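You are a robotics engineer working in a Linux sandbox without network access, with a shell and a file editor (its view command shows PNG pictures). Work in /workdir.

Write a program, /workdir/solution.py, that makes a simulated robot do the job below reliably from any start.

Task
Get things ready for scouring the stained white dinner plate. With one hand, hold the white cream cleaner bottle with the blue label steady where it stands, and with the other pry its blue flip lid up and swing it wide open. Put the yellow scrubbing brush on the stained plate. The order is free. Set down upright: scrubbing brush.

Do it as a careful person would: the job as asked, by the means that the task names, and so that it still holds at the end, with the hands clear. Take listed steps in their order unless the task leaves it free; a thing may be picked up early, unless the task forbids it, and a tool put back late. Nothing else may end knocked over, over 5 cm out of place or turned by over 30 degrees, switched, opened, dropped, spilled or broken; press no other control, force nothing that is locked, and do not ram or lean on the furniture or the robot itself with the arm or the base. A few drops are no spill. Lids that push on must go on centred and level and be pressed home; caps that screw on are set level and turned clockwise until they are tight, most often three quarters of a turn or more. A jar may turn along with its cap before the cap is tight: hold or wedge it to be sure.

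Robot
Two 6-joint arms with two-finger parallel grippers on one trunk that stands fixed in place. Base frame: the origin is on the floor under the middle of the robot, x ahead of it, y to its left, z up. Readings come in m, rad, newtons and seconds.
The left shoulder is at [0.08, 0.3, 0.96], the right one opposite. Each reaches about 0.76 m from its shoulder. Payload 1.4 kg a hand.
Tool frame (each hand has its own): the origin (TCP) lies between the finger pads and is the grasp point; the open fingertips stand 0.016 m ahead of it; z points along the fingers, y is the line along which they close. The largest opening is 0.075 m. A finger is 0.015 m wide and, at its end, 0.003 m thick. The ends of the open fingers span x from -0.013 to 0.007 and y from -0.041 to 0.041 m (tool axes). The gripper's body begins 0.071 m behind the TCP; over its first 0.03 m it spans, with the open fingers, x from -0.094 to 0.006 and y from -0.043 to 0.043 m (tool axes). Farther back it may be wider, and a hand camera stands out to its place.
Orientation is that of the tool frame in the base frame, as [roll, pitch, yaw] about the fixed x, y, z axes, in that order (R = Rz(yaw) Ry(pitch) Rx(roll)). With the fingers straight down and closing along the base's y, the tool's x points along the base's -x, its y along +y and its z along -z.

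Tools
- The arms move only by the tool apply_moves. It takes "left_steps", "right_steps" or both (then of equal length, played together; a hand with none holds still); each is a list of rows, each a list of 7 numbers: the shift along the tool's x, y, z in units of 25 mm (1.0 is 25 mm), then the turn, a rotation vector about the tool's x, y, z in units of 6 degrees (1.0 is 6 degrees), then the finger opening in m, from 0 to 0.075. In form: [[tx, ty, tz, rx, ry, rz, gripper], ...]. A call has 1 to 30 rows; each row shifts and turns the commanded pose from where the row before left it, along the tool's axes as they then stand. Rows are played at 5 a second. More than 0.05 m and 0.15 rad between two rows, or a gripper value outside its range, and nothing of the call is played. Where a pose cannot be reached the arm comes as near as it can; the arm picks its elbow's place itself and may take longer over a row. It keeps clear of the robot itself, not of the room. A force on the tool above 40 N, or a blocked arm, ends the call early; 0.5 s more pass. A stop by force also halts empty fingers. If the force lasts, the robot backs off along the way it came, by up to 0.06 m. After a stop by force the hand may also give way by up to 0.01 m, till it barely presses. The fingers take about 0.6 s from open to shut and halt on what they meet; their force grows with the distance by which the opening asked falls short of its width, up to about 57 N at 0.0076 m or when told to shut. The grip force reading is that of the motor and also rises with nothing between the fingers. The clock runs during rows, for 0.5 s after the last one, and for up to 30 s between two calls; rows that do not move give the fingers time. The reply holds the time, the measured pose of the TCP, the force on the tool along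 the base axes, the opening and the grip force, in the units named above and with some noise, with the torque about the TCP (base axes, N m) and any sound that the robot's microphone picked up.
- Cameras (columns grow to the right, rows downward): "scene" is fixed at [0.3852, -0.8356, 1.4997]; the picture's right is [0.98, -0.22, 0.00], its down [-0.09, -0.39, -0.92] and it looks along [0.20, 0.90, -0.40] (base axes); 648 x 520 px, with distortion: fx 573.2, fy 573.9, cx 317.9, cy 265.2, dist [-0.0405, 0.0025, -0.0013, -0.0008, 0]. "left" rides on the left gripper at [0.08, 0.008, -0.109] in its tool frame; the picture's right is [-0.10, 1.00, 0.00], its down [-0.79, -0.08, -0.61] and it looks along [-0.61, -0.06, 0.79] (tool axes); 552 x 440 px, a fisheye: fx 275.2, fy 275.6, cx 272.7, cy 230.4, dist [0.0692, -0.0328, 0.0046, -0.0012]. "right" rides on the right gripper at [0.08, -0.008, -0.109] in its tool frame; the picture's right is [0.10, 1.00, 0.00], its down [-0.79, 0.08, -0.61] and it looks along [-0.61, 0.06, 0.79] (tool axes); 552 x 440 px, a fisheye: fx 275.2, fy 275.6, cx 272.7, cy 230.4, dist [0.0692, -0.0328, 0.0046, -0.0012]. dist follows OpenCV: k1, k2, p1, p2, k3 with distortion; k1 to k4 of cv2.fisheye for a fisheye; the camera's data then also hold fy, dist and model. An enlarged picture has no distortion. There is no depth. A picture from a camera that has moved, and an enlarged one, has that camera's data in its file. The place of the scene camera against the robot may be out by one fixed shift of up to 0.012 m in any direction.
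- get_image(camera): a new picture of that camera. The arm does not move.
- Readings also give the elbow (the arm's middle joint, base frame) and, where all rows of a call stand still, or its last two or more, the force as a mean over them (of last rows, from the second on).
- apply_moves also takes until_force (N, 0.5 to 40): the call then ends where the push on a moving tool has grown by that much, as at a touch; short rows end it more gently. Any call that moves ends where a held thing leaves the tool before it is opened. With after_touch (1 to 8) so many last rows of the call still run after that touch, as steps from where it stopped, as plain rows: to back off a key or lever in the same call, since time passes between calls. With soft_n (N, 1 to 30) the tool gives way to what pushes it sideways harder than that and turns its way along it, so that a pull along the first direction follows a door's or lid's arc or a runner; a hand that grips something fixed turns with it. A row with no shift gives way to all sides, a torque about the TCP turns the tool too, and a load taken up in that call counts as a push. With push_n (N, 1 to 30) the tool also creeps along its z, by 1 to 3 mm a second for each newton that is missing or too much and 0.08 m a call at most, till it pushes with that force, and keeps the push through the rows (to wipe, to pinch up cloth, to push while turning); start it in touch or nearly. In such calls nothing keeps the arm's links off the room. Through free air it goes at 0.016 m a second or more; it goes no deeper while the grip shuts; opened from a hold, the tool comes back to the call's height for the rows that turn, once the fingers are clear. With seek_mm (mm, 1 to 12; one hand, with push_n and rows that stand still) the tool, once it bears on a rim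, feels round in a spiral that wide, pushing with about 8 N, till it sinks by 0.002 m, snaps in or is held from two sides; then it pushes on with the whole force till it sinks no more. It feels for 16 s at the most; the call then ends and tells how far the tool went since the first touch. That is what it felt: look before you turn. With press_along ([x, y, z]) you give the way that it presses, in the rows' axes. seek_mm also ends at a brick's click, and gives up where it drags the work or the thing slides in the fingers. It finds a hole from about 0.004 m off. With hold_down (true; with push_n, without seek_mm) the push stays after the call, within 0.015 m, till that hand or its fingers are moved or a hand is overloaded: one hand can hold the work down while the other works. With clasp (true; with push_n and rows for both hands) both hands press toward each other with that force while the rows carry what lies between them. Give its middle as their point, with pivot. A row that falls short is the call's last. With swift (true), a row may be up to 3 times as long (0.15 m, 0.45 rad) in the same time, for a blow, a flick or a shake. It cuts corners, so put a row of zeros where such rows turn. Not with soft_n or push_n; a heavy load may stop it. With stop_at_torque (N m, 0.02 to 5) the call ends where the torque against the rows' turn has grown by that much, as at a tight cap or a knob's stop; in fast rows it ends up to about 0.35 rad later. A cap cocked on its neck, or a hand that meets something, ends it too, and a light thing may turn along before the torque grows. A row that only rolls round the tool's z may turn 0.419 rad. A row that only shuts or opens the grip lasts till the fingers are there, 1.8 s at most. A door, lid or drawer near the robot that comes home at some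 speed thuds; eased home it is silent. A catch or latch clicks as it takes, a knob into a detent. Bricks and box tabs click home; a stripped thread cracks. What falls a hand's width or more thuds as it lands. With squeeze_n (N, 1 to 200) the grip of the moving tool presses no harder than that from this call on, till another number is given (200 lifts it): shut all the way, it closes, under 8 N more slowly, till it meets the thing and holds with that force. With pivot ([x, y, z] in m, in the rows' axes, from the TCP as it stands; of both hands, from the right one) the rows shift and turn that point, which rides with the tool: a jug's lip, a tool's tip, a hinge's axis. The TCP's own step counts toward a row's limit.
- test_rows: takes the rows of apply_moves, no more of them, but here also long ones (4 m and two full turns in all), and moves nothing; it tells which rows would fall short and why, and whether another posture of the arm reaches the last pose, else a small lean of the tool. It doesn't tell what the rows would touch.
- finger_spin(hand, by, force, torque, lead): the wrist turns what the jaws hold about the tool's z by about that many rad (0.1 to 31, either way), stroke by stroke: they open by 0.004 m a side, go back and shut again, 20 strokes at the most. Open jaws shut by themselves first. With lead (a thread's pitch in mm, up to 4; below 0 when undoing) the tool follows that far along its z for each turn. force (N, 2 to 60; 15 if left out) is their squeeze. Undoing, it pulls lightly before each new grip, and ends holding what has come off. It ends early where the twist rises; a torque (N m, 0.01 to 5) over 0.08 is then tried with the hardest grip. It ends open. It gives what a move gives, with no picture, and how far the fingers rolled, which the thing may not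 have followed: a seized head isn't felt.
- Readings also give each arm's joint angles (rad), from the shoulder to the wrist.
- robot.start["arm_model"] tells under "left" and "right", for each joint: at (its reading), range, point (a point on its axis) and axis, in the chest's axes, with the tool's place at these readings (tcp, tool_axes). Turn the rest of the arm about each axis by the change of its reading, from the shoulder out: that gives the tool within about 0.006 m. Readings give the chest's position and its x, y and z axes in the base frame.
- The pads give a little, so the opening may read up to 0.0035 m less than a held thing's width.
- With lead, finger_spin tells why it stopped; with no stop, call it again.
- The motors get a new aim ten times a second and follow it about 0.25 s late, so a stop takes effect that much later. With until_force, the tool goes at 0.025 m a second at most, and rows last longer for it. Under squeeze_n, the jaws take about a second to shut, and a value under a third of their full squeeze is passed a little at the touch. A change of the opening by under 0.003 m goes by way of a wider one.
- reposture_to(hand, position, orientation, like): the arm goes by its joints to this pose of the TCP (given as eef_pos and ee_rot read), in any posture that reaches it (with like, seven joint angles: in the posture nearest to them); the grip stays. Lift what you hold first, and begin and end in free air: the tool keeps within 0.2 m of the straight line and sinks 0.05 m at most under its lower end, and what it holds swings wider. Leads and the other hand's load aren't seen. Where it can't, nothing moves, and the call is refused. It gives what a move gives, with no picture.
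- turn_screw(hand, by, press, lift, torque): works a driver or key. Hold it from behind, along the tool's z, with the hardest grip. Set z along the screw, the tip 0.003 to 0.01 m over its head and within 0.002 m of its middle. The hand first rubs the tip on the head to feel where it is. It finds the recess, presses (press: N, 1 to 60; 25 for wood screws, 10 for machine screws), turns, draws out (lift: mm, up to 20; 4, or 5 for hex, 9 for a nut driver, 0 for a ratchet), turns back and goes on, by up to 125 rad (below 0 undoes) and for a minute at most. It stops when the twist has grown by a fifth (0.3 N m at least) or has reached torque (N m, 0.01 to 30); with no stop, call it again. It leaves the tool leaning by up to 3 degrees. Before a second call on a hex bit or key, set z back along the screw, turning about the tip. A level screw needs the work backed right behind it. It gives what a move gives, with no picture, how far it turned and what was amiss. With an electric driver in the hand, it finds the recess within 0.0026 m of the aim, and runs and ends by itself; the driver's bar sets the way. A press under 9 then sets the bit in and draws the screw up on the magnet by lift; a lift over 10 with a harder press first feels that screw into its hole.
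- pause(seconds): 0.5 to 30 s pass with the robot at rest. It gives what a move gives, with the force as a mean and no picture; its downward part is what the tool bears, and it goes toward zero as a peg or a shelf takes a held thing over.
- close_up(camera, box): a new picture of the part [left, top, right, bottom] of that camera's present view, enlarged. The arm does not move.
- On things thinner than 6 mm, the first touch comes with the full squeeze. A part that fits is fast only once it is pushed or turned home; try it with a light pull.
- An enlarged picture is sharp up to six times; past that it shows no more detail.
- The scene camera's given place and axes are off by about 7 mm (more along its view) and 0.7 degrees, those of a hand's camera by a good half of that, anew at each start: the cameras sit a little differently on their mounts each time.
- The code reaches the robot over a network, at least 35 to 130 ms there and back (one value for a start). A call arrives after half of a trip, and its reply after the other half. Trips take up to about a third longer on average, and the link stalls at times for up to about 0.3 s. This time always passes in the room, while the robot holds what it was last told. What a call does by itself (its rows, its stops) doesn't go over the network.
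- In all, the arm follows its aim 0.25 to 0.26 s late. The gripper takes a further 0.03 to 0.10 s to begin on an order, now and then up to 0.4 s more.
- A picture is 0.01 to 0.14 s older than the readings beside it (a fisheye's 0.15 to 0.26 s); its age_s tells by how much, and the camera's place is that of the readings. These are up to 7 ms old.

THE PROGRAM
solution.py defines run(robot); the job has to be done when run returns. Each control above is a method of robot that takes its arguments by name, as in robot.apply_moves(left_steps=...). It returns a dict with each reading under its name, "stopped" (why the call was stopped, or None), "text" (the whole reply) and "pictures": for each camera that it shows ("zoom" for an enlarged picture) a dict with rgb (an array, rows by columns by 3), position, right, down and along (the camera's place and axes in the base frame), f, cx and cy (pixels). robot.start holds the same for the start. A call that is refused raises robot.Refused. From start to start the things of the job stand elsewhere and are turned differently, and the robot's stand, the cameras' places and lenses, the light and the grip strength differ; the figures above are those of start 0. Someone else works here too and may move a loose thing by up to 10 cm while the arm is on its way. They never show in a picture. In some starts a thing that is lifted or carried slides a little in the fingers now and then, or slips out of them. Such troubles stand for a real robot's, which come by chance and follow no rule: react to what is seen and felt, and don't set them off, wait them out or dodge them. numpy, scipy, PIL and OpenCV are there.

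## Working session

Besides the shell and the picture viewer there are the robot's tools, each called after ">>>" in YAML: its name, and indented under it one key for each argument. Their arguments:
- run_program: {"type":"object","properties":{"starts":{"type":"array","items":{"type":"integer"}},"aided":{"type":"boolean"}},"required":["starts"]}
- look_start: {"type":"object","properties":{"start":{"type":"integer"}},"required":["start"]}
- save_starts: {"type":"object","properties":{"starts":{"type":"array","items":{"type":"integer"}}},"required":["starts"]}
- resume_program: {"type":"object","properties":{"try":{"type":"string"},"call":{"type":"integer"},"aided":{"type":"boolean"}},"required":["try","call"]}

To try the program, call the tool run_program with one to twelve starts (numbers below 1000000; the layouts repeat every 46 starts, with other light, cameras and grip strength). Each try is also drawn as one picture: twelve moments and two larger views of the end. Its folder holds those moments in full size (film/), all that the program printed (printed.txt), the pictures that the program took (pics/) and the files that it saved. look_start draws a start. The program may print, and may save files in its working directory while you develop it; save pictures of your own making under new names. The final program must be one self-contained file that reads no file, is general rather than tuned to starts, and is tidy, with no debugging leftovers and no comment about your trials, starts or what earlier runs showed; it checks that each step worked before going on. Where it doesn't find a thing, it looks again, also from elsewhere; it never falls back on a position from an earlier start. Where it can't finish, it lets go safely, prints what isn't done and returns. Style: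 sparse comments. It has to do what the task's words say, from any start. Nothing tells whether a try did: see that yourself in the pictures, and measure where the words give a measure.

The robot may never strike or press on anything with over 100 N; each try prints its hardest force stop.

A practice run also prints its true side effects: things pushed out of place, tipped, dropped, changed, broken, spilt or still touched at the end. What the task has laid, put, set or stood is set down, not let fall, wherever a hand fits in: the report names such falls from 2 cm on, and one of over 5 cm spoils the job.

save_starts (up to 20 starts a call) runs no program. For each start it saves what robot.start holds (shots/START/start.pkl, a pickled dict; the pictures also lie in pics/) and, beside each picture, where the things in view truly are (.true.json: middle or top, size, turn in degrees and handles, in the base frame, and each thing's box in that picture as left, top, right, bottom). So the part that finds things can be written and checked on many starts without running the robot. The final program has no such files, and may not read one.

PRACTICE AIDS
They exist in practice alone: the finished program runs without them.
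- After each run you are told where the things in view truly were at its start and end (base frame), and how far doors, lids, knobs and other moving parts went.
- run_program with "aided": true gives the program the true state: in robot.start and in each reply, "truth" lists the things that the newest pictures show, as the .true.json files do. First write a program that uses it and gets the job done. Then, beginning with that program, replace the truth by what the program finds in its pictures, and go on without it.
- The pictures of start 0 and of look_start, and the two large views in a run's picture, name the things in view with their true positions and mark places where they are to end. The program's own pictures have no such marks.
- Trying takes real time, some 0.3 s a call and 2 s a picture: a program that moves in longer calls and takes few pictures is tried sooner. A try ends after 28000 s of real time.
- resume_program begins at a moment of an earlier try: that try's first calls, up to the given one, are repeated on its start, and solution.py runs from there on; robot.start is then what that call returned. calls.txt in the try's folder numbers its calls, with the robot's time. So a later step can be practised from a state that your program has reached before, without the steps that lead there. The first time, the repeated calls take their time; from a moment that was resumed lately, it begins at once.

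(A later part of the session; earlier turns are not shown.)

View /workdir/dev/m63.png

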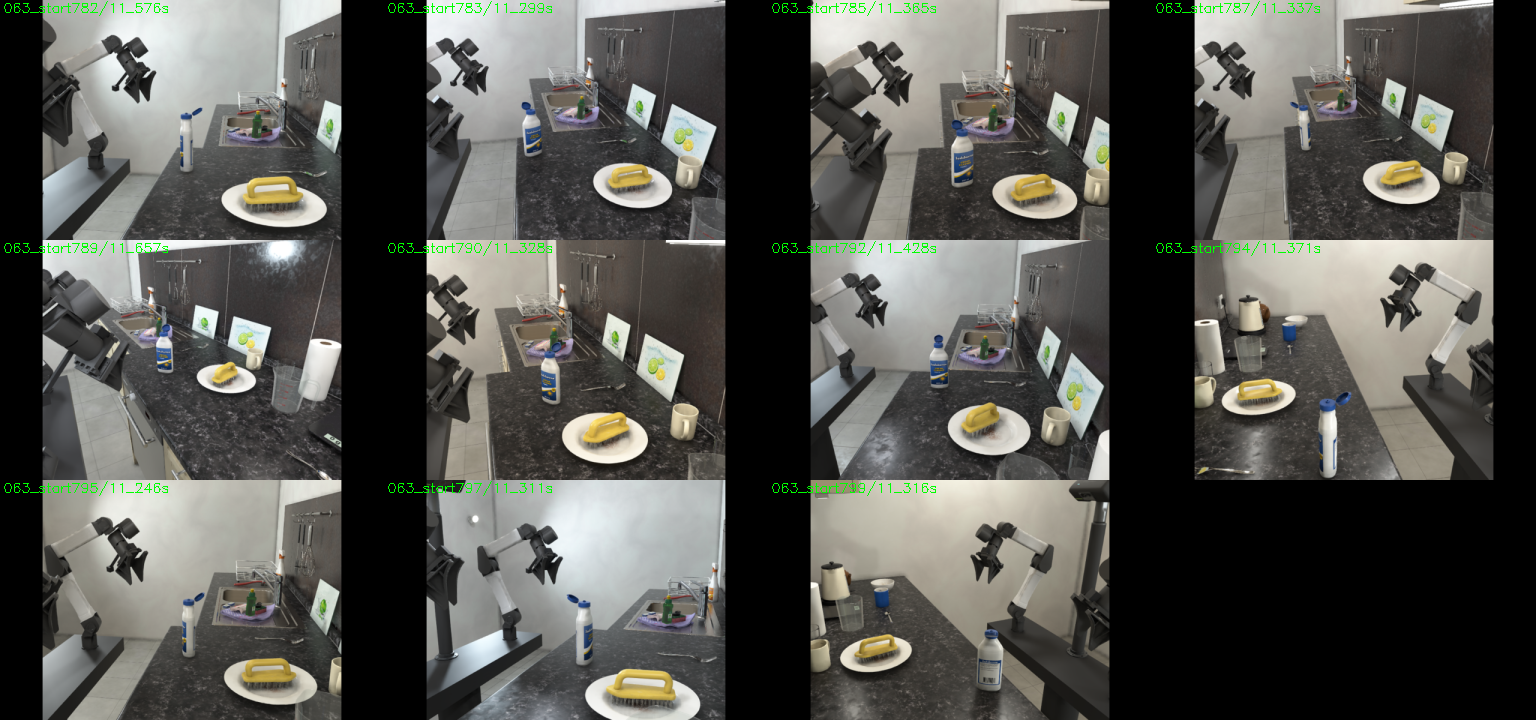

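View /workdir/dev/m64.png

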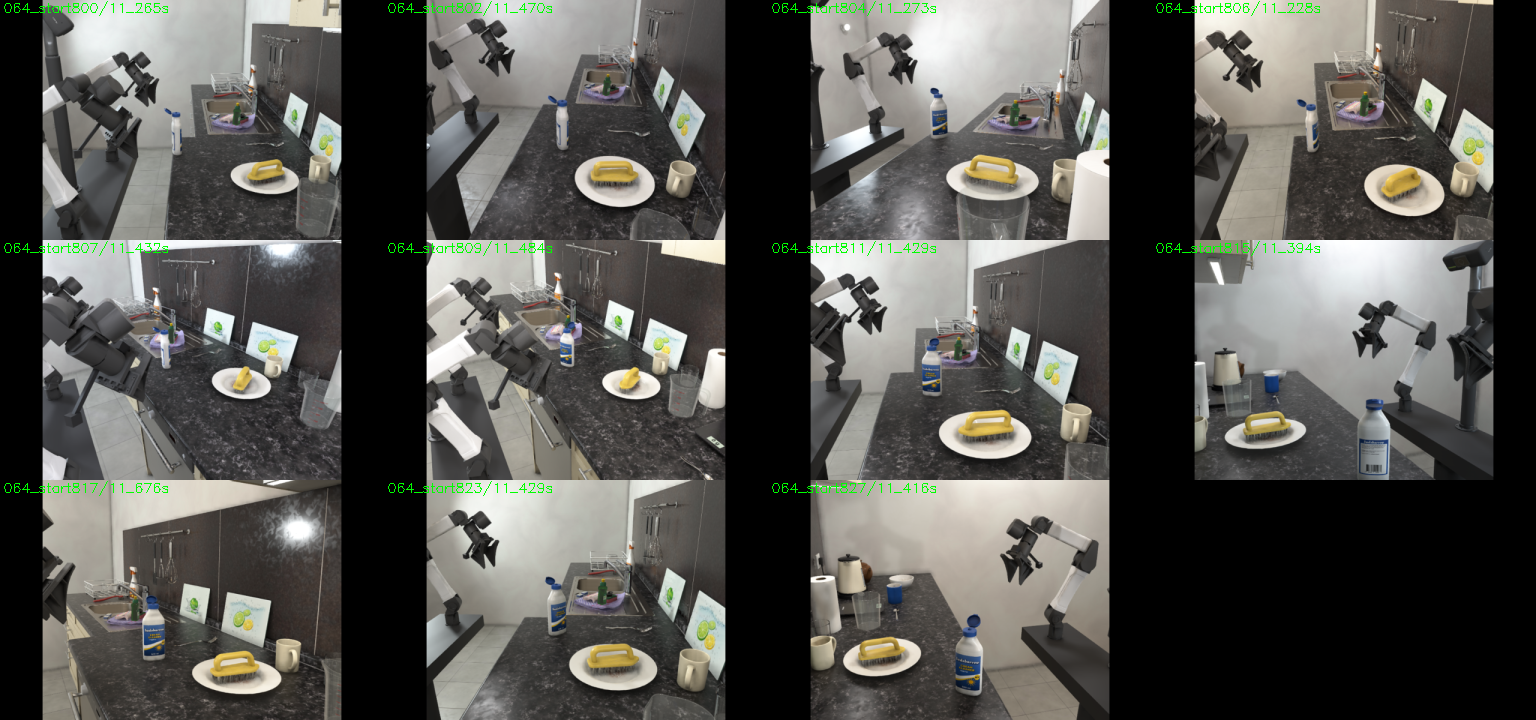

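View /workdir/runs/064_start809/film.png

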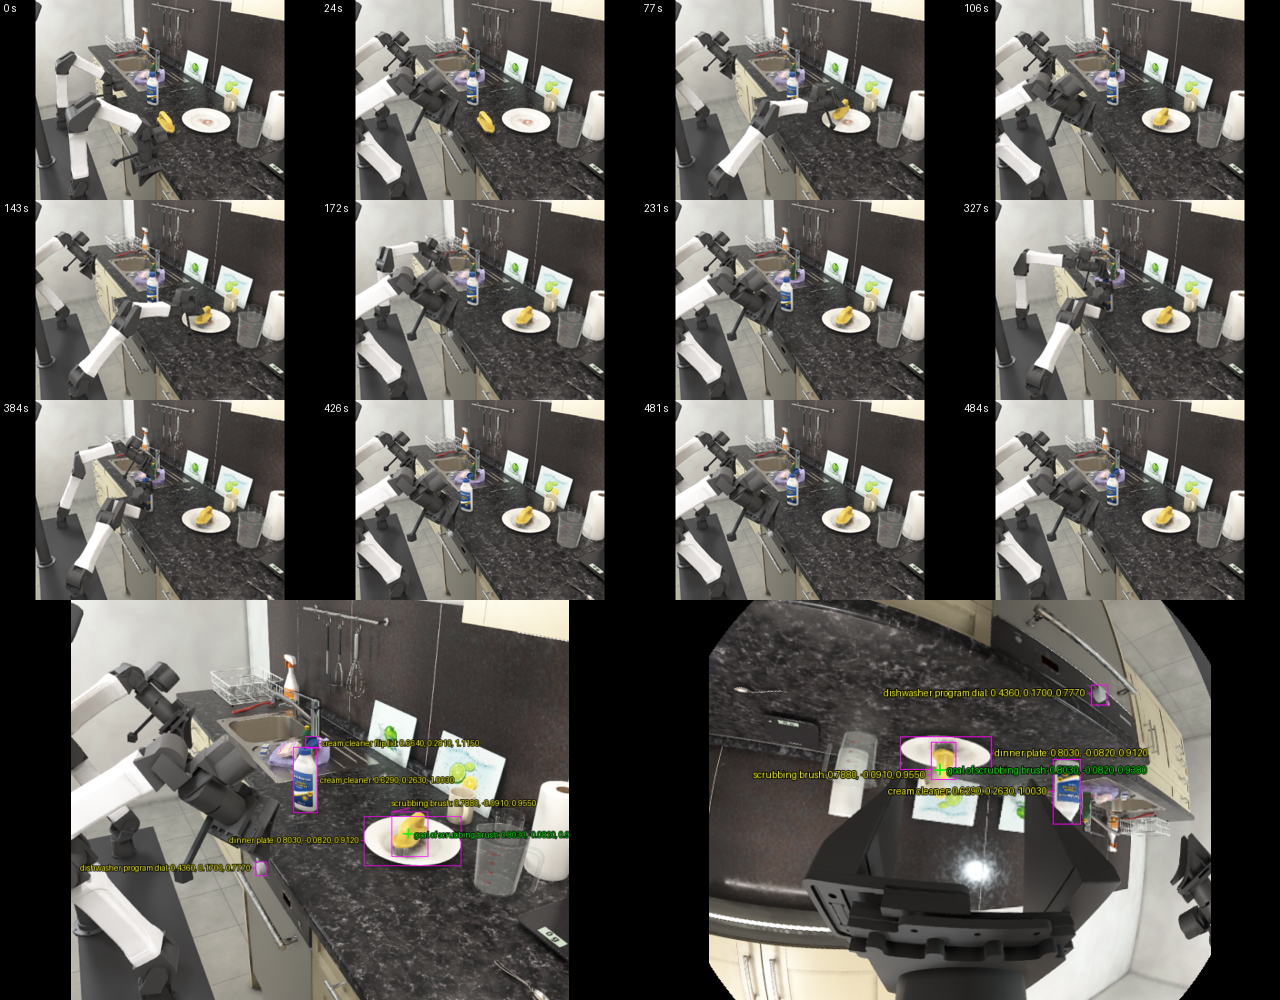

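```bash
cd /workdir && cat solution.py | sed -n 560,1227p
```

```text
def reachable(side, T):
    """The pose drawn in till the elbow stays bent, since a straight arm reads its own friction as a great force."""
    return shift(max(0.0065 - posture(side, T)[1], 0) * unit(trunk(side) - T[:3, 3])) @ T


def difference(a, b):
    """Shift and turn (degrees) from pose a to pose b, in a's axes."""
    d = inv(a) @ b
    return d[:3, 3], np.degrees(Rotation.from_matrix(d[:3, :3]).as_rotvec())


def between(a, b, share):
    """The pose that lies this share of the way from a to b."""
    T = shift(a[:3, 3] + share * (b - a)[..., :3, 3])
    turn = Rotation.from_matrix(a[:3, :3].T @ b[..., :3, :3]).as_rotvec()
    T[..., :3, :3] = a[:3, :3] @ Rotation.from_rotvec(share * turn).as_matrix()
    return T


def backed(T, distance, rise=0.0):
    """The pose drawn back along the fingers, but never downward."""
    return shift(rise * Z - distance * unit(np.minimum(T[..., :3, 2], [1, 1, 0]))) @ T


Grips = namedtuple("Grips", "poses costs opening")  # tool poses in the brush's frame
Carry = namedtuple("Carry", "cost side grip opening spot", defaults=[None] * 4)


def astride():
    """Over the handle of a standing brush."""
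    tilts = 16, 20, 25, 30, 37, 45, 55, 68
    end, roll, tilt, offset = grid((0, 180), range(-36, 37, 12), tilts, (0, 0.016, 0.032))
    poses = shift(BRUSH.bar) @ spin(Z, end) @ along(-X, offset) @ spin(X, roll) @ shift(-0.004 * Z) @ tool(0, tilt)
    return Grips(poses, 20 * offset + abs(tilt - 37) / 60 + (roll / 20) ** 2, 0.06)


def looped(brush, point, leans, opening):
    """With one finger in the loop of a fallen brush; the finger's flare must pass the handle's legs."""
    way, (skew, lean, roll) = np.sign(brush[6]), grid(range(-63, 64, 9), leans, (-90, 90))
    poses = shift(np.multiply(point, [1, way, 1])) @ spin(X, way * lean) @ tool(skew - 90 * way, 0) @ spin(Z, roll)
    costs = (skew / 45) ** 2 + ((lean - 5) / 20) ** 2 + 100 * (way * poses[:, 1, 0] > 0.5)
    return Grips(poses @ shift(-0.008 * Z), costs, opening)


def pick_costs(side, brush, grips, obstacles):
    picks = BRUSH.pose(brush) @ grips.poses
    cost = grips.costs + strain(side, picks, grips.opening, obstacles[side], BRUSH.solid(brush))
    return cost + 0.5 * strain(side, backed(picks, STANDOFF, 0.02), grips.opening, obstacles[side])


def plan_carry(brush, grips, spots, extra, obstacles):
    """The best hand, grip and spot to set the brush on."""
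    goals, plans = np.stack([BRUSH.pose(spot) for spot in spots]), [Carry(np.inf)]
    for side in (1, -1):
        cost = pick_costs(side, brush, grips, obstacles)
        for k in np.flatnonzero(cost < min(20, cost.min() + 8)):
            grip = grips.poses[k]
            pick, drops = BRUSH.pose(brush) @ grip, goals @ grip
            way = shift(LIFT * Z) @ np.stack([between(pick, drops, share) for share in (0.15, 0.35, 0.6, 0.8, 1)])
            swept = carried(way @ inv(grip), BRUSH.balls)
            total = unease(np.minimum(gap(swept, obstacles[side]), headroom(swept)), 0.025)
            total = (total + 0.5 * strain(side, way, 0.03, obstacles[side])).max(0)
            total += cost[k] + extra + 0.5 * strain(side, drops, 0.03, obstacles[side])
            plans.append(Carry(total.min(), side, grip, grips.opening, spots[total.argmin()]))
    return min(plans, key=lambda plan: plan.cost)


def plate_spots(plate, swings):
    """Spots on the plate, the brush's length toward the nearer arm, and their costs."""
    outward = unit(min((plate[:2] - trunk(side)[:2] for side in (1, -1)), key=norm))
    swing, end, short = grid(swings, (0, 180), np.linspace(0, 0.05, 6))
    spots = [[*(plate[:2] - distance * outward), COUNTER + 0.011, 0, 0, azimuth(outward) + turn, 0]
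             for distance, turn in zip(short, swing + end)]
    return np.array(spots), (short / 0.02) ** 2 + abs(swing) / 100


def counter_spots(brush, origin, turns, roll, obstacles):
    """Spots near the brush or where it first stood, within easy reach but off the counter's edge, and their costs."""
    places = [brush[:2]] + [origin[:2]] * int(norm((origin - brush)[:2]) > 0.05)
    offsets = [(0, 0), (0, -0.07), (0, 0.07)] + [(0.02, -0.08), (0.02, 0.08), (0, -0.13), (0, 0.13)] * bool(roll)
    spots = np.array([[np.clip(0.55, x - 0.06, x + 0.02) - back, y + aside, COUNTER, 0, 0, brush[5] + turn, roll]
                      for (x, y), (back, aside), turn in product(places, offsets, turns)])
    room = gap(np.stack([BRUSH.solid(spot) for spot in spots]), np.vstack(list(obstacles.values())))
    return spots, 3 + 10 * norm((spots - brush)[:, :2], axis=1) + unease(room, 0.05)


def plan_placing(brush, plate, origin, obstacles):
    """The carry to the plate or, where no grip suits both ends, to a spot that turns the brush for it."""
    grips = astride()
    direct = plan_carry(brush, grips, *plate_spots(plate, range(-30, 31, 10)), obstacles)
    if direct.cost < 6:
        return direct
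    spots, costs = counter_spots(brush, origin, (-90, -60, -30, 30, 60, 90), 0, obstacles)
    costs += [plan_carry(spot, grips, *plate_spots(plate, [0]), obstacles).cost for spot in spots]
    return min(direct, plan_carry(brush, grips, spots, costs, obstacles), key=lambda plan: plan.cost)


def plan_centring(brush, plate, obstacles):
    """The slide that takes the brush nearer the plate's middle; the handle's near corner gives the longest reach."""
    end, roll, tilt = grid((0, 180), range(-24, 25, 12), (16, 18, 20, 25, 30, 37))
    poses = shift(BRUSH.bar) @ spin(Z, end) @ shift([-0.052, 0, -0.004]) @ spin(X, roll) @ tool(0, tilt)
    grips = Grips(poses @ shift(-0.007 * Z), abs(tilt - 25) / 60 + (roll / 15) ** 2, 0.06)
    spots, extra = plate_spots(plate, range(-30, 31, 10))
    gain = norm(brush[:2] - plate[:2]) - norm(spots[:, :2] - plate[:2], axis=1)
    extra = 3 * extra + (wrap(spots[:, 5] - brush[5]) / 25) ** 2 + 100 * (gain < 0.01)
    ends, plans = np.stack([BRUSH.pose(spot) for spot in spots])[:, None] @ grips.poses, []
    for side in (1, -1):
        cost = pick_costs(side, brush, grips, obstacles) + strain(side, ends, 0.03, obstacles[side]) + extra[:, None]
        n, k = np.unravel_index(cost.argmin(), cost.shape)
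        plans.append(Carry(cost[n, k], side, grips.poses[k], grips.opening, spots[n]))
    return min(plans, key=lambda plan: plan.cost)


def plan_righting(brush, origin, obstacles):
    """Stands a fallen brush up by its handle or, where that cannot be had, first shifts it by its block."""
    handle, block = looped(brush, BRUSH.bar, (0, 10, 20), 0.04), looped(brush, BRUSH.block, (-30, -15, 0, 15), 0.066)
    direct = plan_carry(brush, handle, *counter_spots(brush, origin, range(0, 360, 20), 0, obstacles), obstacles)
    if direct.cost < 9:
        return direct
    spots, costs = counter_spots(brush, origin, range(0, 360, 30), np.sign(brush[6]) * BRUSH.fallen, obstacles)
    costs += [3 + 2 * min(pick_costs(side, spot, handle, obstacles).min() for side in (1, -1)) for spot in spots]
    return min(direct, plan_carry(brush, block, spots, costs, obstacles), key=lambda plan: plan.cost)


def pinches(angle, heading, tilt, height=0.0025):
    """Tool poses, in the bottle's frame, that take the lid by its sides; a shut one just above the seam."""
    if angle < 15:
        return CAP.swing(angle) @ shift(height * Z) @ tool(heading, tilt) @ shift([-0.0055, 0, -0.004])
    return shift(apply(CAP.swing(angle), 0.005 * Z)[0] + 0.002 * Z) @ tool(heading, tilt) @ shift(-0.002 * Z)


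def plan_stroke(side, bottle, obstacles, holder):
    """Gives (cost, heading and tilt in the bottle's frame, the degrees to swing)."""
    obstacles = np.vstack([obstacles, holder + [0, 0, 0, 0.008]])
    facing, skew, tilt = grid((90, -90), range(-40, 41, 8), range(-30, 61, 6))
    start, plans = pinches(bottle[6], facing + skew, tilt), []
    cost = (skew / 25) ** 2 + strain(side, frame(bottle) @ start, 0.06, obstacles, BOTTLE.solid(bottle))
    cost += 0.3 * strain(side, backed(frame(bottle) @ start, STANDOFF, 0.02), 0.06, obstacles)
    sightline = carried(frame(bottle) @ start, SIGHTLINE)
    cost += unease(np.maximum(gap(sightline, holder) + 0.02, 0.004), 0.04) * (4 if bottle[6] < 15 else 1)
    worst = 0
    for turn in (12, 24, 36):
        ends = frame(bottle) @ CAP.swing(turn) @ start
        worst = np.maximum(worst, strain(side, ends, 0.04, obstacles, BOTTLE.solid(bottle)))
        middle = tilt + np.sign(facing) * turn / 2
        total = cost + worst + ((middle - 10) / 40) ** 2 + (36 / turn - 1) * (2 if bottle[6] < 15 else 1)
        k = total.argmin()
        plans.append((total[k], facing[k] + skew[k], tilt[k], turn))
    return min(plans)


def bottle_grips():
    """Tool poses in the bottle's frame and their costs: across its flat body or, from any side, round its shoulder."""
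    end, skew, tilt, height, depth = grid((0, 180), range(-21, 22, 7), (4, 12, 20), (-0.11, -0.09), (0.002, 0.016))
    body = along(Z, height) @ tool(end + skew, tilt) @ along(-Z, depth)
    costs = (skew / 12) ** 2 + 30 * depth * (1 + abs(skew) / 4) + abs(tilt - 12) / 40
    heading, tilt, depth = grid(range(0, 360, 12), (-26, -18, -10), (0.002, 0.008))
    shoulder = shift(-0.03 * Z) @ tool(heading, tilt) @ along(-Z, depth)
    return np.vstack([body, shoulder]), np.r_[costs, 4 + 60 * depth]


GRIPS, GRIP_COSTS = bottle_grips()


def grip_costs(side, bottle, obstacles):
    holds = frame(bottle) @ GRIPS
    cost = GRIP_COSTS + strain(side, holds, 0.06, obstacles, BOTTLE.solid(bottle))
    cost += 0.5 * unease(posture(side, holds @ shift(0.01 * Z))[1], 0.005) * (GRIPS[:, 2, 3] > -0.06)
    return cost + 0.5 * strain(side, backed(holds, STANDOFF, 0.02), OPEN, obstacles)


def plan_hold(bottle, obstacles):
    """Gives (cost, side, grip) of the hold that leaves the other hand the most room at the lid."""
    best = 30, None, None
    for side in (1, -1):
        cost = grip_costs(side, bottle, obstacles)
        for k in np.argsort(cost)[:40]:
            total, holder = cost[k], limbs(side, posture(side, frame(bottle) @ GRIPS[k])[0], 0.05)
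            for angle, weight in ((0, 1), (112, 0.5), (60, 0.5)):
                if total < best[0]:
                    total += weight * plan_stroke(-side, np.r_[bottle[:6], angle], obstacles, holder)[0]
            if total < best[0]:
                best = total, side, GRIPS[k]
    return best


def nearest_reachable(bottle, obstacles, to_beat):
    """The place nearest to the bottle's own where both hands can work on it with ease, if it is worth the move."""
    far = max((1, -1), key=lambda side: norm(bottle[:3] - trunk(side)))
    best = to_beat, None
    for distance in (0.02, 0.035, 0.05, 0.07, 0.1, 0.14):
        x = np.r_[bottle[:2] + distance * unit((trunk(far) - bottle[:3])[:2]), bottle[2:]]
        penalty = 4 + 150 * distance
        if penalty < best[0]:
            cost, side, _ = plan_hold(x, obstacles)
            best = (cost + penalty, x) if side and cost + penalty < best[0] else best
    return best[1]


# ---------------------------------------------------------------- the robot

class Trouble(Exception):
    """A step did not work."""


class Camera:
    def __init__(self, robot, name):
        self.robot, self.name, self.lens, self.error = robot, name, None, np.zeros(3)

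    def view(self, pose, points=None, margin=0.0):
        """The whole picture, or an enlarged one round the points. The pose is that of what carries the camera."""
        error = pose[:3, :3] @ self.error
        if points is None or self.lens is None:
            view = View(self.robot.get_image(camera=self.name)["pictures"][self.name], error)
            self.lens = view.moved(inv(pose))
            if points is None:
                return view
        box = self.lens.moved(pose).box(points, margin)
        return View(self.robot.close_up(camera=self.name, box=box)["pictures"]["zoom"], error)


class Arm:
    def __init__(self, robot, side):
        self.robot, self.side, self.name = robot, side, "left" if side > 0 else "right"
        self.camera = Camera(robot, self.name)
        self.rest = shift([0.27, 0.3 * side, 1.15]) @ tool(-25 * side, 48)
        self.aside = shift([0.22, 0.52 * side, 1.28]) @ tool(60 * side, -15)
        self.read(robot.start)
        self.aim, self.bias = self.pose, np.eye(4)  # the commanded pose is bias @ aim
        self.jaw, self.wide, self.exit = OPEN, OPEN, None

    def read(self, reply):
        self.pose = shift(reply[self.name + "_eef_pos"])
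        self.pose[:3, :3] = Rotation.from_euler("xyz", reply[self.name + "_ee_rot"]).as_matrix()
        self.opening = reply[self.name + "_opening"]

    def view(self, points=None, margin=0.0):
        return self.camera.view(self.pose, points, margin)

    def solid(self):
        return limbs(self.side, posture(self.side, self.pose)[0], self.opening)

    def play(self, rows, **options):
        for k in range(0, len(rows), 30):
            reply = self.robot.apply_moves(**{self.name + "_steps": rows[k:k + 30]}, **options)
            self.read(reply)
            if reply["stopped"] or any("out of reach" in key for key in reply):
                self.aim, self.bias = self.pose, np.eye(4)
                if reply["stopped"]:
                    raise Trouble(f"the {self.name} hand was stopped: {reply['stopped']}")
                return

    def move(self, *poses, step=0.012, turn=4.0):
        rows = []
        for goal in (reachable(self.side, T) for T in poses):
            offset, rotation = difference(self.aim, goal)
            n = int(max(norm(offset) / step, norm(rotation) / turn)) + 1
            shifts = offset / n @ spin(rotation, np.arange(n) / n)[:, :3, :3]
            rows += [[*(row / 0.025), *(rotation / n / 6), self.jaw] for row in shifts]
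            self.aim = goal
        self.play(np.array(rows).tolist())

    def jaws(self, opening, squeeze=200):
        self.jaw, self.wide = opening, opening or self.wide
        self.play([[0, 0, 0, 0, 0, 0, opening]] * 3, squeeze_n=squeeze)

    def settle(self, goal):
        """Goes there, shakes off the joints' friction and makes up for the rest; gives how far off it stays."""
        for _ in range(3):
            goal = reachable(self.side, goal)
            q = posture(self.side, goal)[0]
            sway = np.outer([1, -0.9, 0.75, -0.6, 0.45, -0.3, 0.15, 0, 0], [0.8, 0.8, -1.1, 1.4, -1.8, 2.2])
            self.move(goal)
            self.move(*links(self.side, q + sway)[2], step=0.04, turn=8)
            command = self.bias @ self.aim
            stretch = (command - self.pose)[:3, 3]
            self.aim = shift(max(norm(stretch) - 0.022, 0) * unit(stretch)) @ self.pose
            self.bias = command @ inv(self.aim)
            offset, rotation = difference(self.pose, goal)
            if norm(offset) < 0.002 and norm(rotation) < 1.5:
                break
        return norm(offset)

    def route(self, goal, obstacles):
        return route(self.side, self.aim, reachable(self.side, goal), self.opening, obstacles)

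    def travel(self, *poses):
< truncated lines 290-351 >
...camera, arm.pose
            self.withdraw(arm)

    def look(self, thing, camera, pose):
        """The quality and the parameters of the thing's best fit from one lookout."""
        fixed, best = camera is self.scene, (0.0, None)
        lean = 1 if fixed and thing is not BRUSH else 4
        spread = [0.1, 0.1, 0.012 if fixed else 0.03, lean, lean, 10, 0.2]
        last = [self.known[thing]] if thing in self.known else []
        for x in last + candidates(camera.view(pose), thing):
            x = np.r_[x[:6], (last or [x])[0][6:]]
            view = camera.view(pose, thing.corners(x), 0.06)
            for y, doubt in thing.stances(x):
                quality, y = locate(view, thing, turned(y, thing.yaws), 0.04, spread)
                doubt += 0.01 * max(norm(y[3:5]) - 10, 0) + 5 * max(abs(y[2] - x[2]) - 2.5 * spread[2], 0)
                best = max(best, (quality * thing.whole(view, y) - doubt, y), key=lambda item: item[0])
                if best[0] > 0.8:
                    break
            if best[0] > thing.sure:
                break
        quality, x = best
        if quality > thing.likely and thing is PLATE and fixed:
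            camera.error[2] += COUNTER - x[2]
        if quality > thing.likely and thing is BOTTLE and self.lid_touched:
            x[6] = locate_lid(camera.view(pose, x[:3] + 0.01 * Z, 0.07), x, [x[6], *LID_ANGLES])[1][6]
        return best

    def find(self, thing):
        quality, x = self.glimpses.pop(thing, (0.0, None))
        for n, lookout in enumerate(self.lookouts()):
            quality, x = max((quality, x), self.look(thing, *lookout), key=lambda item: item[0])
            if quality > (thing.sure if n < 2 else thing.likely):
                break
        for arm in self.arms.values():
            self.withdraw(arm)
        if quality <= thing.likely:
            raise Trouble(f"the {thing.name} is not to be seen")
        if thing is BRUSH and (norm(x[3:5]) > 6 or self.off_centre(x) < 0.06):  # wholly or partly on the plate
            self.known[thing] = np.r_[x[:2], COUNTER + 0.008, x[3:]]
        else:
            self.known[thing] = np.r_[standing(thing, x, x[5])[:6], x[6:]]

    def drift(self, thing):
        """How far the fixed camera sees a thing moved since it was found."""
        x = self.known[thing]
        arms = np.vstack([arm.solid() for arm in self.arms.values()])
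        view = self.scene.view(np.eye(4), thing.corners(x), 0.11).hide(arms, x[:3])
        guesses = turned(x, x[5] + np.array([0, -20, 20]))
        quality, now = locate(view, thing, guesses, 0.11, [0.1, 0.1, 0.004, 1, 1, 10, 0.2])
        moved = (now - x)[:3] * [1, 1, 0]
        return moved * (quality > 0.72 and norm(moved) > 0.025)

    def expect(self, thing):
        """Breaks off if the thing has been moved; after a few such alarms, the hand's own sight decides."""
        if self.alarms < 3 and self.drift(thing).any():
            self.alarms += 1
            if thing is BOTTLE:
                self.home = None
            raise Trouble(f"the {thing.name} has been moved")

    def hand_view(self, arm, x, points, margin):
        view = arm.view(points, margin)
        return view if self.holder is None else view.hide(carried(frame(x), self.holder) + [0, 0, 0, 0.004], x[:3])

    def sight(self, arm, thing, x, radius):
        """The thing's parameters as this hand sees them."""
        view = self.hand_view(arm, x, thing.corners(x), radius + 0.01)
        spread = [radius / 2] * 3 + ([4, 4, 5, 0.2] if radius > 0.03 else [1.5, 1.5, 2, 0.2])
        guesses = [x] + [np.r_[x[:3] + d, x[3:]] for d in product((-radius / 4, radius / 4), repeat=3)]
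        quality, seen = locate(view, thing, guesses, radius, spread)
        if quality < thing.least:
            raise Trouble(f"the {arm.name} hand does not see the {thing.name} where it was")
        return seen

    def sight_lid(self, arm, x, angles):
        view = self.hand_view(arm, x, CAP.corners(x), 0.022)
        quality, seen = locate_lid(view, x, angles)
        if quality < 0.7 and self.lid_touched:
            quality, seen = locate_lid(view, x, [*angles, *LID_ANGLES])
        if quality < 0.4:
            raise Trouble(f"the {arm.name} hand does not see the lid")
        self.known[BOTTLE][6] = seen[6]
        return seen

    # ------------------------------------------------------------ coming and going

    def approach(self, arm, thing, grip, loose=True):
        """Brings the open fingers to a grip, by sight; gives the thing's parameters as this hand sees them."""
        x, arm.exit = self.known[thing], (0.0, 0.0)
        path = arm.route(backed(thing.pose(x) @ grip, STANDOFF, 0.02), self.obstacles(arm.side))
        for leg in (path[:13], path[13:]):
            arm.travel(*leg)
            if loose:
                self.expect(thing)
        x = self.sight(arm, thing, x, 0.05)
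        for distance in (0.07, 0.035, 0):
            arm.exit = STANDOFF - distance, 0.02
            if arm.settle(backed(thing.pose(x) @ grip, distance)) > 0.014:
                raise Trouble(f"something is in the {arm.name} hand's way")
            if distance:
                x = self.sight(arm, thing, x, 0.015)
        return x

    def withdraw(self, arm):
        if arm.exit is not None:
            distance, rise = arm.exit
            arm.jaws(arm.wide)
            arm.move(backed(arm.aim, distance / 2), backed(arm.aim, distance, rise))
            arm.exit = 0.0, 0.0
            arm.travel(*arm.route(arm.rest, self.obstacles(arm.side)))
            arm.exit = None

    # ------------------------------------------------------------ the brush

    def off_centre(self, brush):
        return norm(brush[:2] - self.known[PLATE][:2])

    def brush_placed(self):
        brush = self.known[BRUSH]
        return self.off_centre(brush) < 0.06 and norm(brush[3:5]) < 15 and BRUSH.upright(brush)

    def brush_short(self):
        return self.brush_placed() and self.off_centre(self.known[BRUSH]) > 0.015

    def grasp_brush(self, arm, plan, squeeze=200):
        arm.jaws(plan.opening)
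        try:
            seen = self.approach(arm, BRUSH, plan.grip)
        except Trouble:
            quality, x = self.look(BRUSH, arm.camera, arm.pose)
            self.glimpses[BRUSH] = min(quality, BRUSH.sure), x
            raise
        if BRUSH.upright(self.known[BRUSH]):
            arm.exit = 0.02, 0.07
        arm.jaws(0, squeeze)
        if not 0.013 < arm.opening < plan.opening - 0.012:
            raise Trouble("the fingers missed the brush")
        return seen

    def place_brush(self):
        """One carry of the brush: onto the plate, or a step toward that."""
        brush, self.set_down = self.known[BRUSH], False
        if self.origin is None:
            self.origin = brush
        obstacles = {side: self.obstacles(side, BRUSH) for side in self.arms}
        if BRUSH.upright(brush):
            plan = plan_placing(brush, self.known[PLATE], self.origin, obstacles)
        else:
            plan = plan_righting(brush, self.origin, obstacles)
        if plan.cost > 40:
            raise Trouble("the brush or the plate is out of reach")
        arm = self.arms[plan.side]
        seen = self.grasp_brush(arm, plan)
        try:
            self.carry_brush(arm, plan.grip, plan.spot, seen[2] - brush[2])
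        finally:
            if arm.opening > 0.012:
                arm.lower()
            held = arm.pose @ inv(plan.grip)
            self.known[BRUSH] = standing(BRUSH, apply(held, BRUSH.middle)[0], azimuth(held[:3, 0]))
        self.set_down = True

    def carry_brush(self, arm, grip, spot, height_error):
        """Brings the held brush over the spot and corrects by what the fixed camera sees."""
        start, drop = shift(LIFT * Z) @ arm.aim, BRUSH.pose(spot) @ grip
        end = BRUSH.pose(spot) @ inv(BRUSH.pose(self.known[BRUSH])) @ start
        end[:3, 3] = drop[:3, 3] + (height_error + COUNTER + LIFT - spot[2]) * Z
        arm.carry(start, *(between(start, end, share) for share in np.linspace(0, 1, 8)))
        arm.settle(end)
        drift = self.drift(PLATE) if spot[2] > COUNTER else np.zeros(3)
        x = np.r_[spot[:3] + (arm.pose - drop)[:3, 3], spot[3:]]
        view = self.scene.view(np.eye(4), BRUSH.corners(x), 0.06)
        quality, found = locate(view, BRUSH, [x], 0.05, [0.02, 0.02, 0.02, 5, 5, 6, 0.2])
        miss = spot[:3] + drift - (found if quality > 0.5 else x)[:3]
        arm.settle(shift(miss * [1, 1, 0]) @ arm.aim)

    def centre_brush(self):
        """Slides the brush off the rim into the middle of a plate that was too far to carry it to."""
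        brush = self.known[BRUSH]
        plan = plan_centring(brush, self.known[PLATE], {side: self.obstacles(side, BRUSH) for side in self.arms})
        if plan.cost > 25:
            raise Trouble("the plate's middle is out of reach")
        arm = self.arms[plan.side]
        self.grasp_brush(arm, plan, 16)
        end = BRUSH.pose(plan.spot) @ inv(BRUSH.pose(brush)) @ arm.pose
        end[2, 3] = arm.pose[2, 3]
        arm.slide(end)
        arm.lower()
        self.known[BRUSH] = plan.spot

    # ------------------------------------------------------------ the bottle

    def lid_open(self):
        return self.known[BOTTLE][6] > 120

    def grasp_bottle(self, arm, grip):
        arm.jaws(OPEN)
        seen = self.sight(arm, BOTTLE, self.approach(arm, BOTTLE, grip), 0.01)
        arm.settle(frame(seen) @ grip)
        if self.home is None:
            self.home = self.known[BOTTLE].copy()
        arm.jaws(0, 40)
        if not 0.03 < arm.opening < 0.072:
            raise Trouble("the fingers missed the bottle")
        return seen

    def slide_bottle(self, goal):
        bottle, obstacles = self.known[BOTTLE], self.obstacles(but=BOTTLE)
        side = min(self.arms, key=lambda side: norm(bottle[:3] - trunk(side)))
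        cost = grip_costs(side, bottle, obstacles) + grip_costs(side, goal, obstacles)
        if cost.min() > 40:
            raise Trouble("the bottle is out of reach")
        arm = self.arms[side]
        seen = self.grasp_bottle(arm, GRIPS[cost.argmin()])
        arm.slide(frame(seen + goal - bottle) @ inv(frame(seen)) @ arm.pose)
        self.known[BOTTLE] = np.r_[goal[:6], bottle[6]]

    def open_lid(self):
        bottle, obstacles = self.known[BOTTLE], self.obstacles(but=BOTTLE)
        cost, side, grip = plan_hold(bottle, obstacles)
        if side is None or (cost > 12 and self.home is None):
            goal = nearest_reachable(bottle, obstacles, cost if side else np.inf)
            if goal is not None:
                return self.slide_bottle(goal)
        if side is None:
            raise Trouble("the bottle is out of reach of one hand")
        holder, opener = self.arms[side], self.arms[-side]
        seen = self.grasp_bottle(holder, grip)
        holder.move(shift(-0.015 * Z) @ holder.aim)
        self.holder = carried(inv(frame(seen)), holder.solid())
        try:
            self.swing_lid(opener)
        finally:
            self.holder = None
            self.withdraw(opener)
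            holder.move(shift(0.015 * Z) @ holder.aim)

    def swing_lid(self, arm):
        """Pinches the lid by its sides and turns it about its hinge, stroke by stroke, as far as the wrist allows."""
        def stroke(x):
            return plan_stroke(arm.side, x, self.obstacles(but=BOTTLE), carried(frame(x), self.holder))[1:]

        arm.jaws(0.06)
        x = self.approach(arm, BOTTLE, pinches(self.known[BOTTLE][6], *stroke(self.known[BOTTLE])[:2]), loose=False)
        x, idle, lead = self.sight_lid(arm, x, LID_ANGLES if self.lid_touched else [0]), 0, 0.003
        while x[6] < 143 and idle < 4:
            heading, tilt, turn = stroke(x)
            height = PRY_HEIGHTS[self.failed_pries % len(PRY_HEIGHTS)]
            for _ in range(4):
                pinch = frame(x) @ pinches(x[6], heading, tilt, height)
                offset, rotation = difference(arm.pose, pinch)
                if norm(offset) < (0.0015 if x[6] < 15 else 0.003) and norm(rotation) < 4:
                    break
                arm.settle(pinch)
                x = self.sight_lid(arm, x, [x[6]])
            before, self.lid_touched = x[6], True
            arm.jaws(0, 200 if before < 15 else 10)
            turn = min(turn, 152 - before) if arm.opening > 0.028 else 0
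            if turn:
                share = np.linspace(0, 1, 13)[1:]
                onward = (frame(x) @ CAP.swing(before + turn))[:3, 2]  # the lead takes up the arm's play
                arm.move(*(along(onward, lead * share) @ frame(x) @ CAP.swing(turn * share) @ inv(frame(x)) @ arm.aim))
            arm.jaws(0.06)
            x[6] = before + 0.95 * turn
            x = self.sight_lid(arm, x, before + np.linspace(0, turn + 8, 7) if turn else LID_ANGLES)
            lead = min(lead + 0.005 * (before >= 15 and x[6] < before + turn / 2), 0.013)
            idle += x[6] < before + 5
            self.failed_pries += x[6] < 6

    # ------------------------------------------------------------ the whole

    def survey(self):
        for thing in (PLATE, BOTTLE, BRUSH):
            self.find(thing)

    def bottle_home(self):
        moved = np.zeros(7) if self.home is None else self.known[BOTTLE] - self.home
        return norm(moved[:2]) < 0.028 and abs(wrap(moved[5])) < 18

    def attempt(self, step):
        """Runs a step and brings both hands back; tells whether it met no trouble."""
        fine = True
        for action in [step] + [lambda arm=arm: self.withdraw(arm) for arm in self.arms.values()] * 2:
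            try:
                action()
            except (Trouble, self.scene.robot.Refused, ValueError, cv2.error) as trouble:
                print(trouble)
                fine = False
        return fine

    def work(self):
        goals = ((lambda: self.brush_placed() and self.set_down, self.place_brush, 9),
                 (lambda: not self.brush_short(), self.centre_brush, 2),
                 (self.lid_open, self.open_lid, 5),
                 (self.bottle_home, lambda: self.slide_bottle(self.home), 2))
        tries = [0] * len(goals)
        while self.attempt(self.survey) or self.attempt(self.survey):
            due = [k for k, (done, _, limit) in enumerate(goals) if tries[k] < limit and not done()]
            if not due:
                return True
            tries[due[0]] += 1
            self.attempt(goals[due[0]][1])
        return False


def run(robot):
    job = Job(robot)
    for arm in job.arms.values():
        job.attempt(arm.prepare)
    if not job.work():
        print("Not done: the things could not all be found, so the job is unfinished or unchecked.")
        return
    if not job.brush_placed():
        print("Not done: the brush does not stand on the plate.")
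    if not job.lid_open():
        print("Not done: the bottle's lid is not wide open.")
    if not job.bottle_home():
        print("Not done: the bottle is not back in its place.")
```

```bash
cd /workdir && head -c 1500 runs/064_start809/calls.txt; echo; for s in 811 817; do grep -n -i "left the tool" runs/064_start$s/calls.txt | cut -c1-300; done; ls dev | head -100
```

```text
1 4.4 s apply_moves
2 6.9 s apply_moves
3 7.0 s get_image
4 7.1 s close_up
5 10.8 s apply_moves
6 15.3 s apply_moves
7 17.7 s apply_moves
8 17.8 s get_image
9 18.0 s close_up
10 21.6 s apply_moves
11 21.8 s get_image
12 22.2 s close_up
13 22.5 s get_image
14 23.2 s close_up
15 23.7 s get_image
16 24.2 s close_up
17 35.2 s apply_moves
18 39.2 s apply_moves
19 39.3 s close_up
20 41.8 s apply_moves
21 42.0 s close_up
22 42.3 s close_up
23 43.7 s apply_moves
24 46.1 s apply_moves
25 46.2 s close_up
26 47.6 s apply_moves
27 50.1 s apply_moves
28 50.2 s close_up
29 51.8 s apply_moves
30 54.3 s apply_moves
31 55.7 s apply_moves
32 56.9 s apply_moves
33 58.0 s apply_moves
34 59.2 s apply_moves
35 60.5 s apply_moves
36 61.7 s apply_moves
37 63.1 s apply_moves
38 64.4 s apply_moves
39 65.6 s apply_moves
40 66.9 s apply_moves
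41 67.7 s apply_moves
42 70.2 s apply_moves
43 71.2 s apply_moves
44 73.7 s apply_moves
45 74.5 s apply_moves
46 77.0 s apply_moves
47 77.1 s close_up
48 77.3 s close_up
49 78.5 s apply_moves
50 80.9 s apply_moves
51 81.7 s apply_moves
52 84.2 s apply_moves
53 85.1 s apply_moves
54 87.7 s apply_moves
55 89.0 s apply_moves
56 90.2 s apply_moves
57 91.4 s apply_moves
58 92.7 s apply_moves
59 94.0 s apply_moves
60 95.2 s apply_moves
61 96.4 s apply_moves
62 97.9 s apply_moves
63 100.1 s apply_moves
64 105.5 s apply_moves
65 105.6 s get_image
66 106.1 s close_up
67 106.3 s get_image
68 106.9 s close_up
69 107.3 s get_image
70 108.0 s close_up
71 109.6 s apply_moves
72 
a.png
a.txt
b.txt
base.py
botfit.py
brushfit.py
build.sh
capdim.py
data.py
e50.py
e51.py
ed.py
exp.py
fallen.pkl
final_v5.py
finger_hook.py
fits.sh
hook.py
kin.py
last.sh
lay.py
lay_hook.py
lidlog.py
m.png
m2.png
m3.png
m63.png
m64.png
mont.py
reach.py
refit.py
roll_hook.py
sheet0.png
sheet1.png
sheet2.png
sheet3.png
sheet4.png
sheet5.png
sheet6.png
sheet7.png
showlog.py
sum.py
summ.py
t1.py
t10.py
t11.py
t12.py
t13.py
t14.py
t15.py
t16.py
t17.py
t18.py
t19.py
t2.py
t20.py
t21.py
t22.py
t23.py
t24.py
t25.py
t26.py
t26b.py
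t27.py
t28.py
t29.py
t3.py
t30.py
t31.py
t32.py
t33.py
t34.py
t35.pkl
t35.py
t36.py
t37.py
t38.py
t39.py
t4.py
t40.py
t5.py
t50.pkl
t50.py
t51.py
t52.py
t53.py
t6.py
t7.py
t8.py
t9.py
util.py
v2.py
vis.py
```

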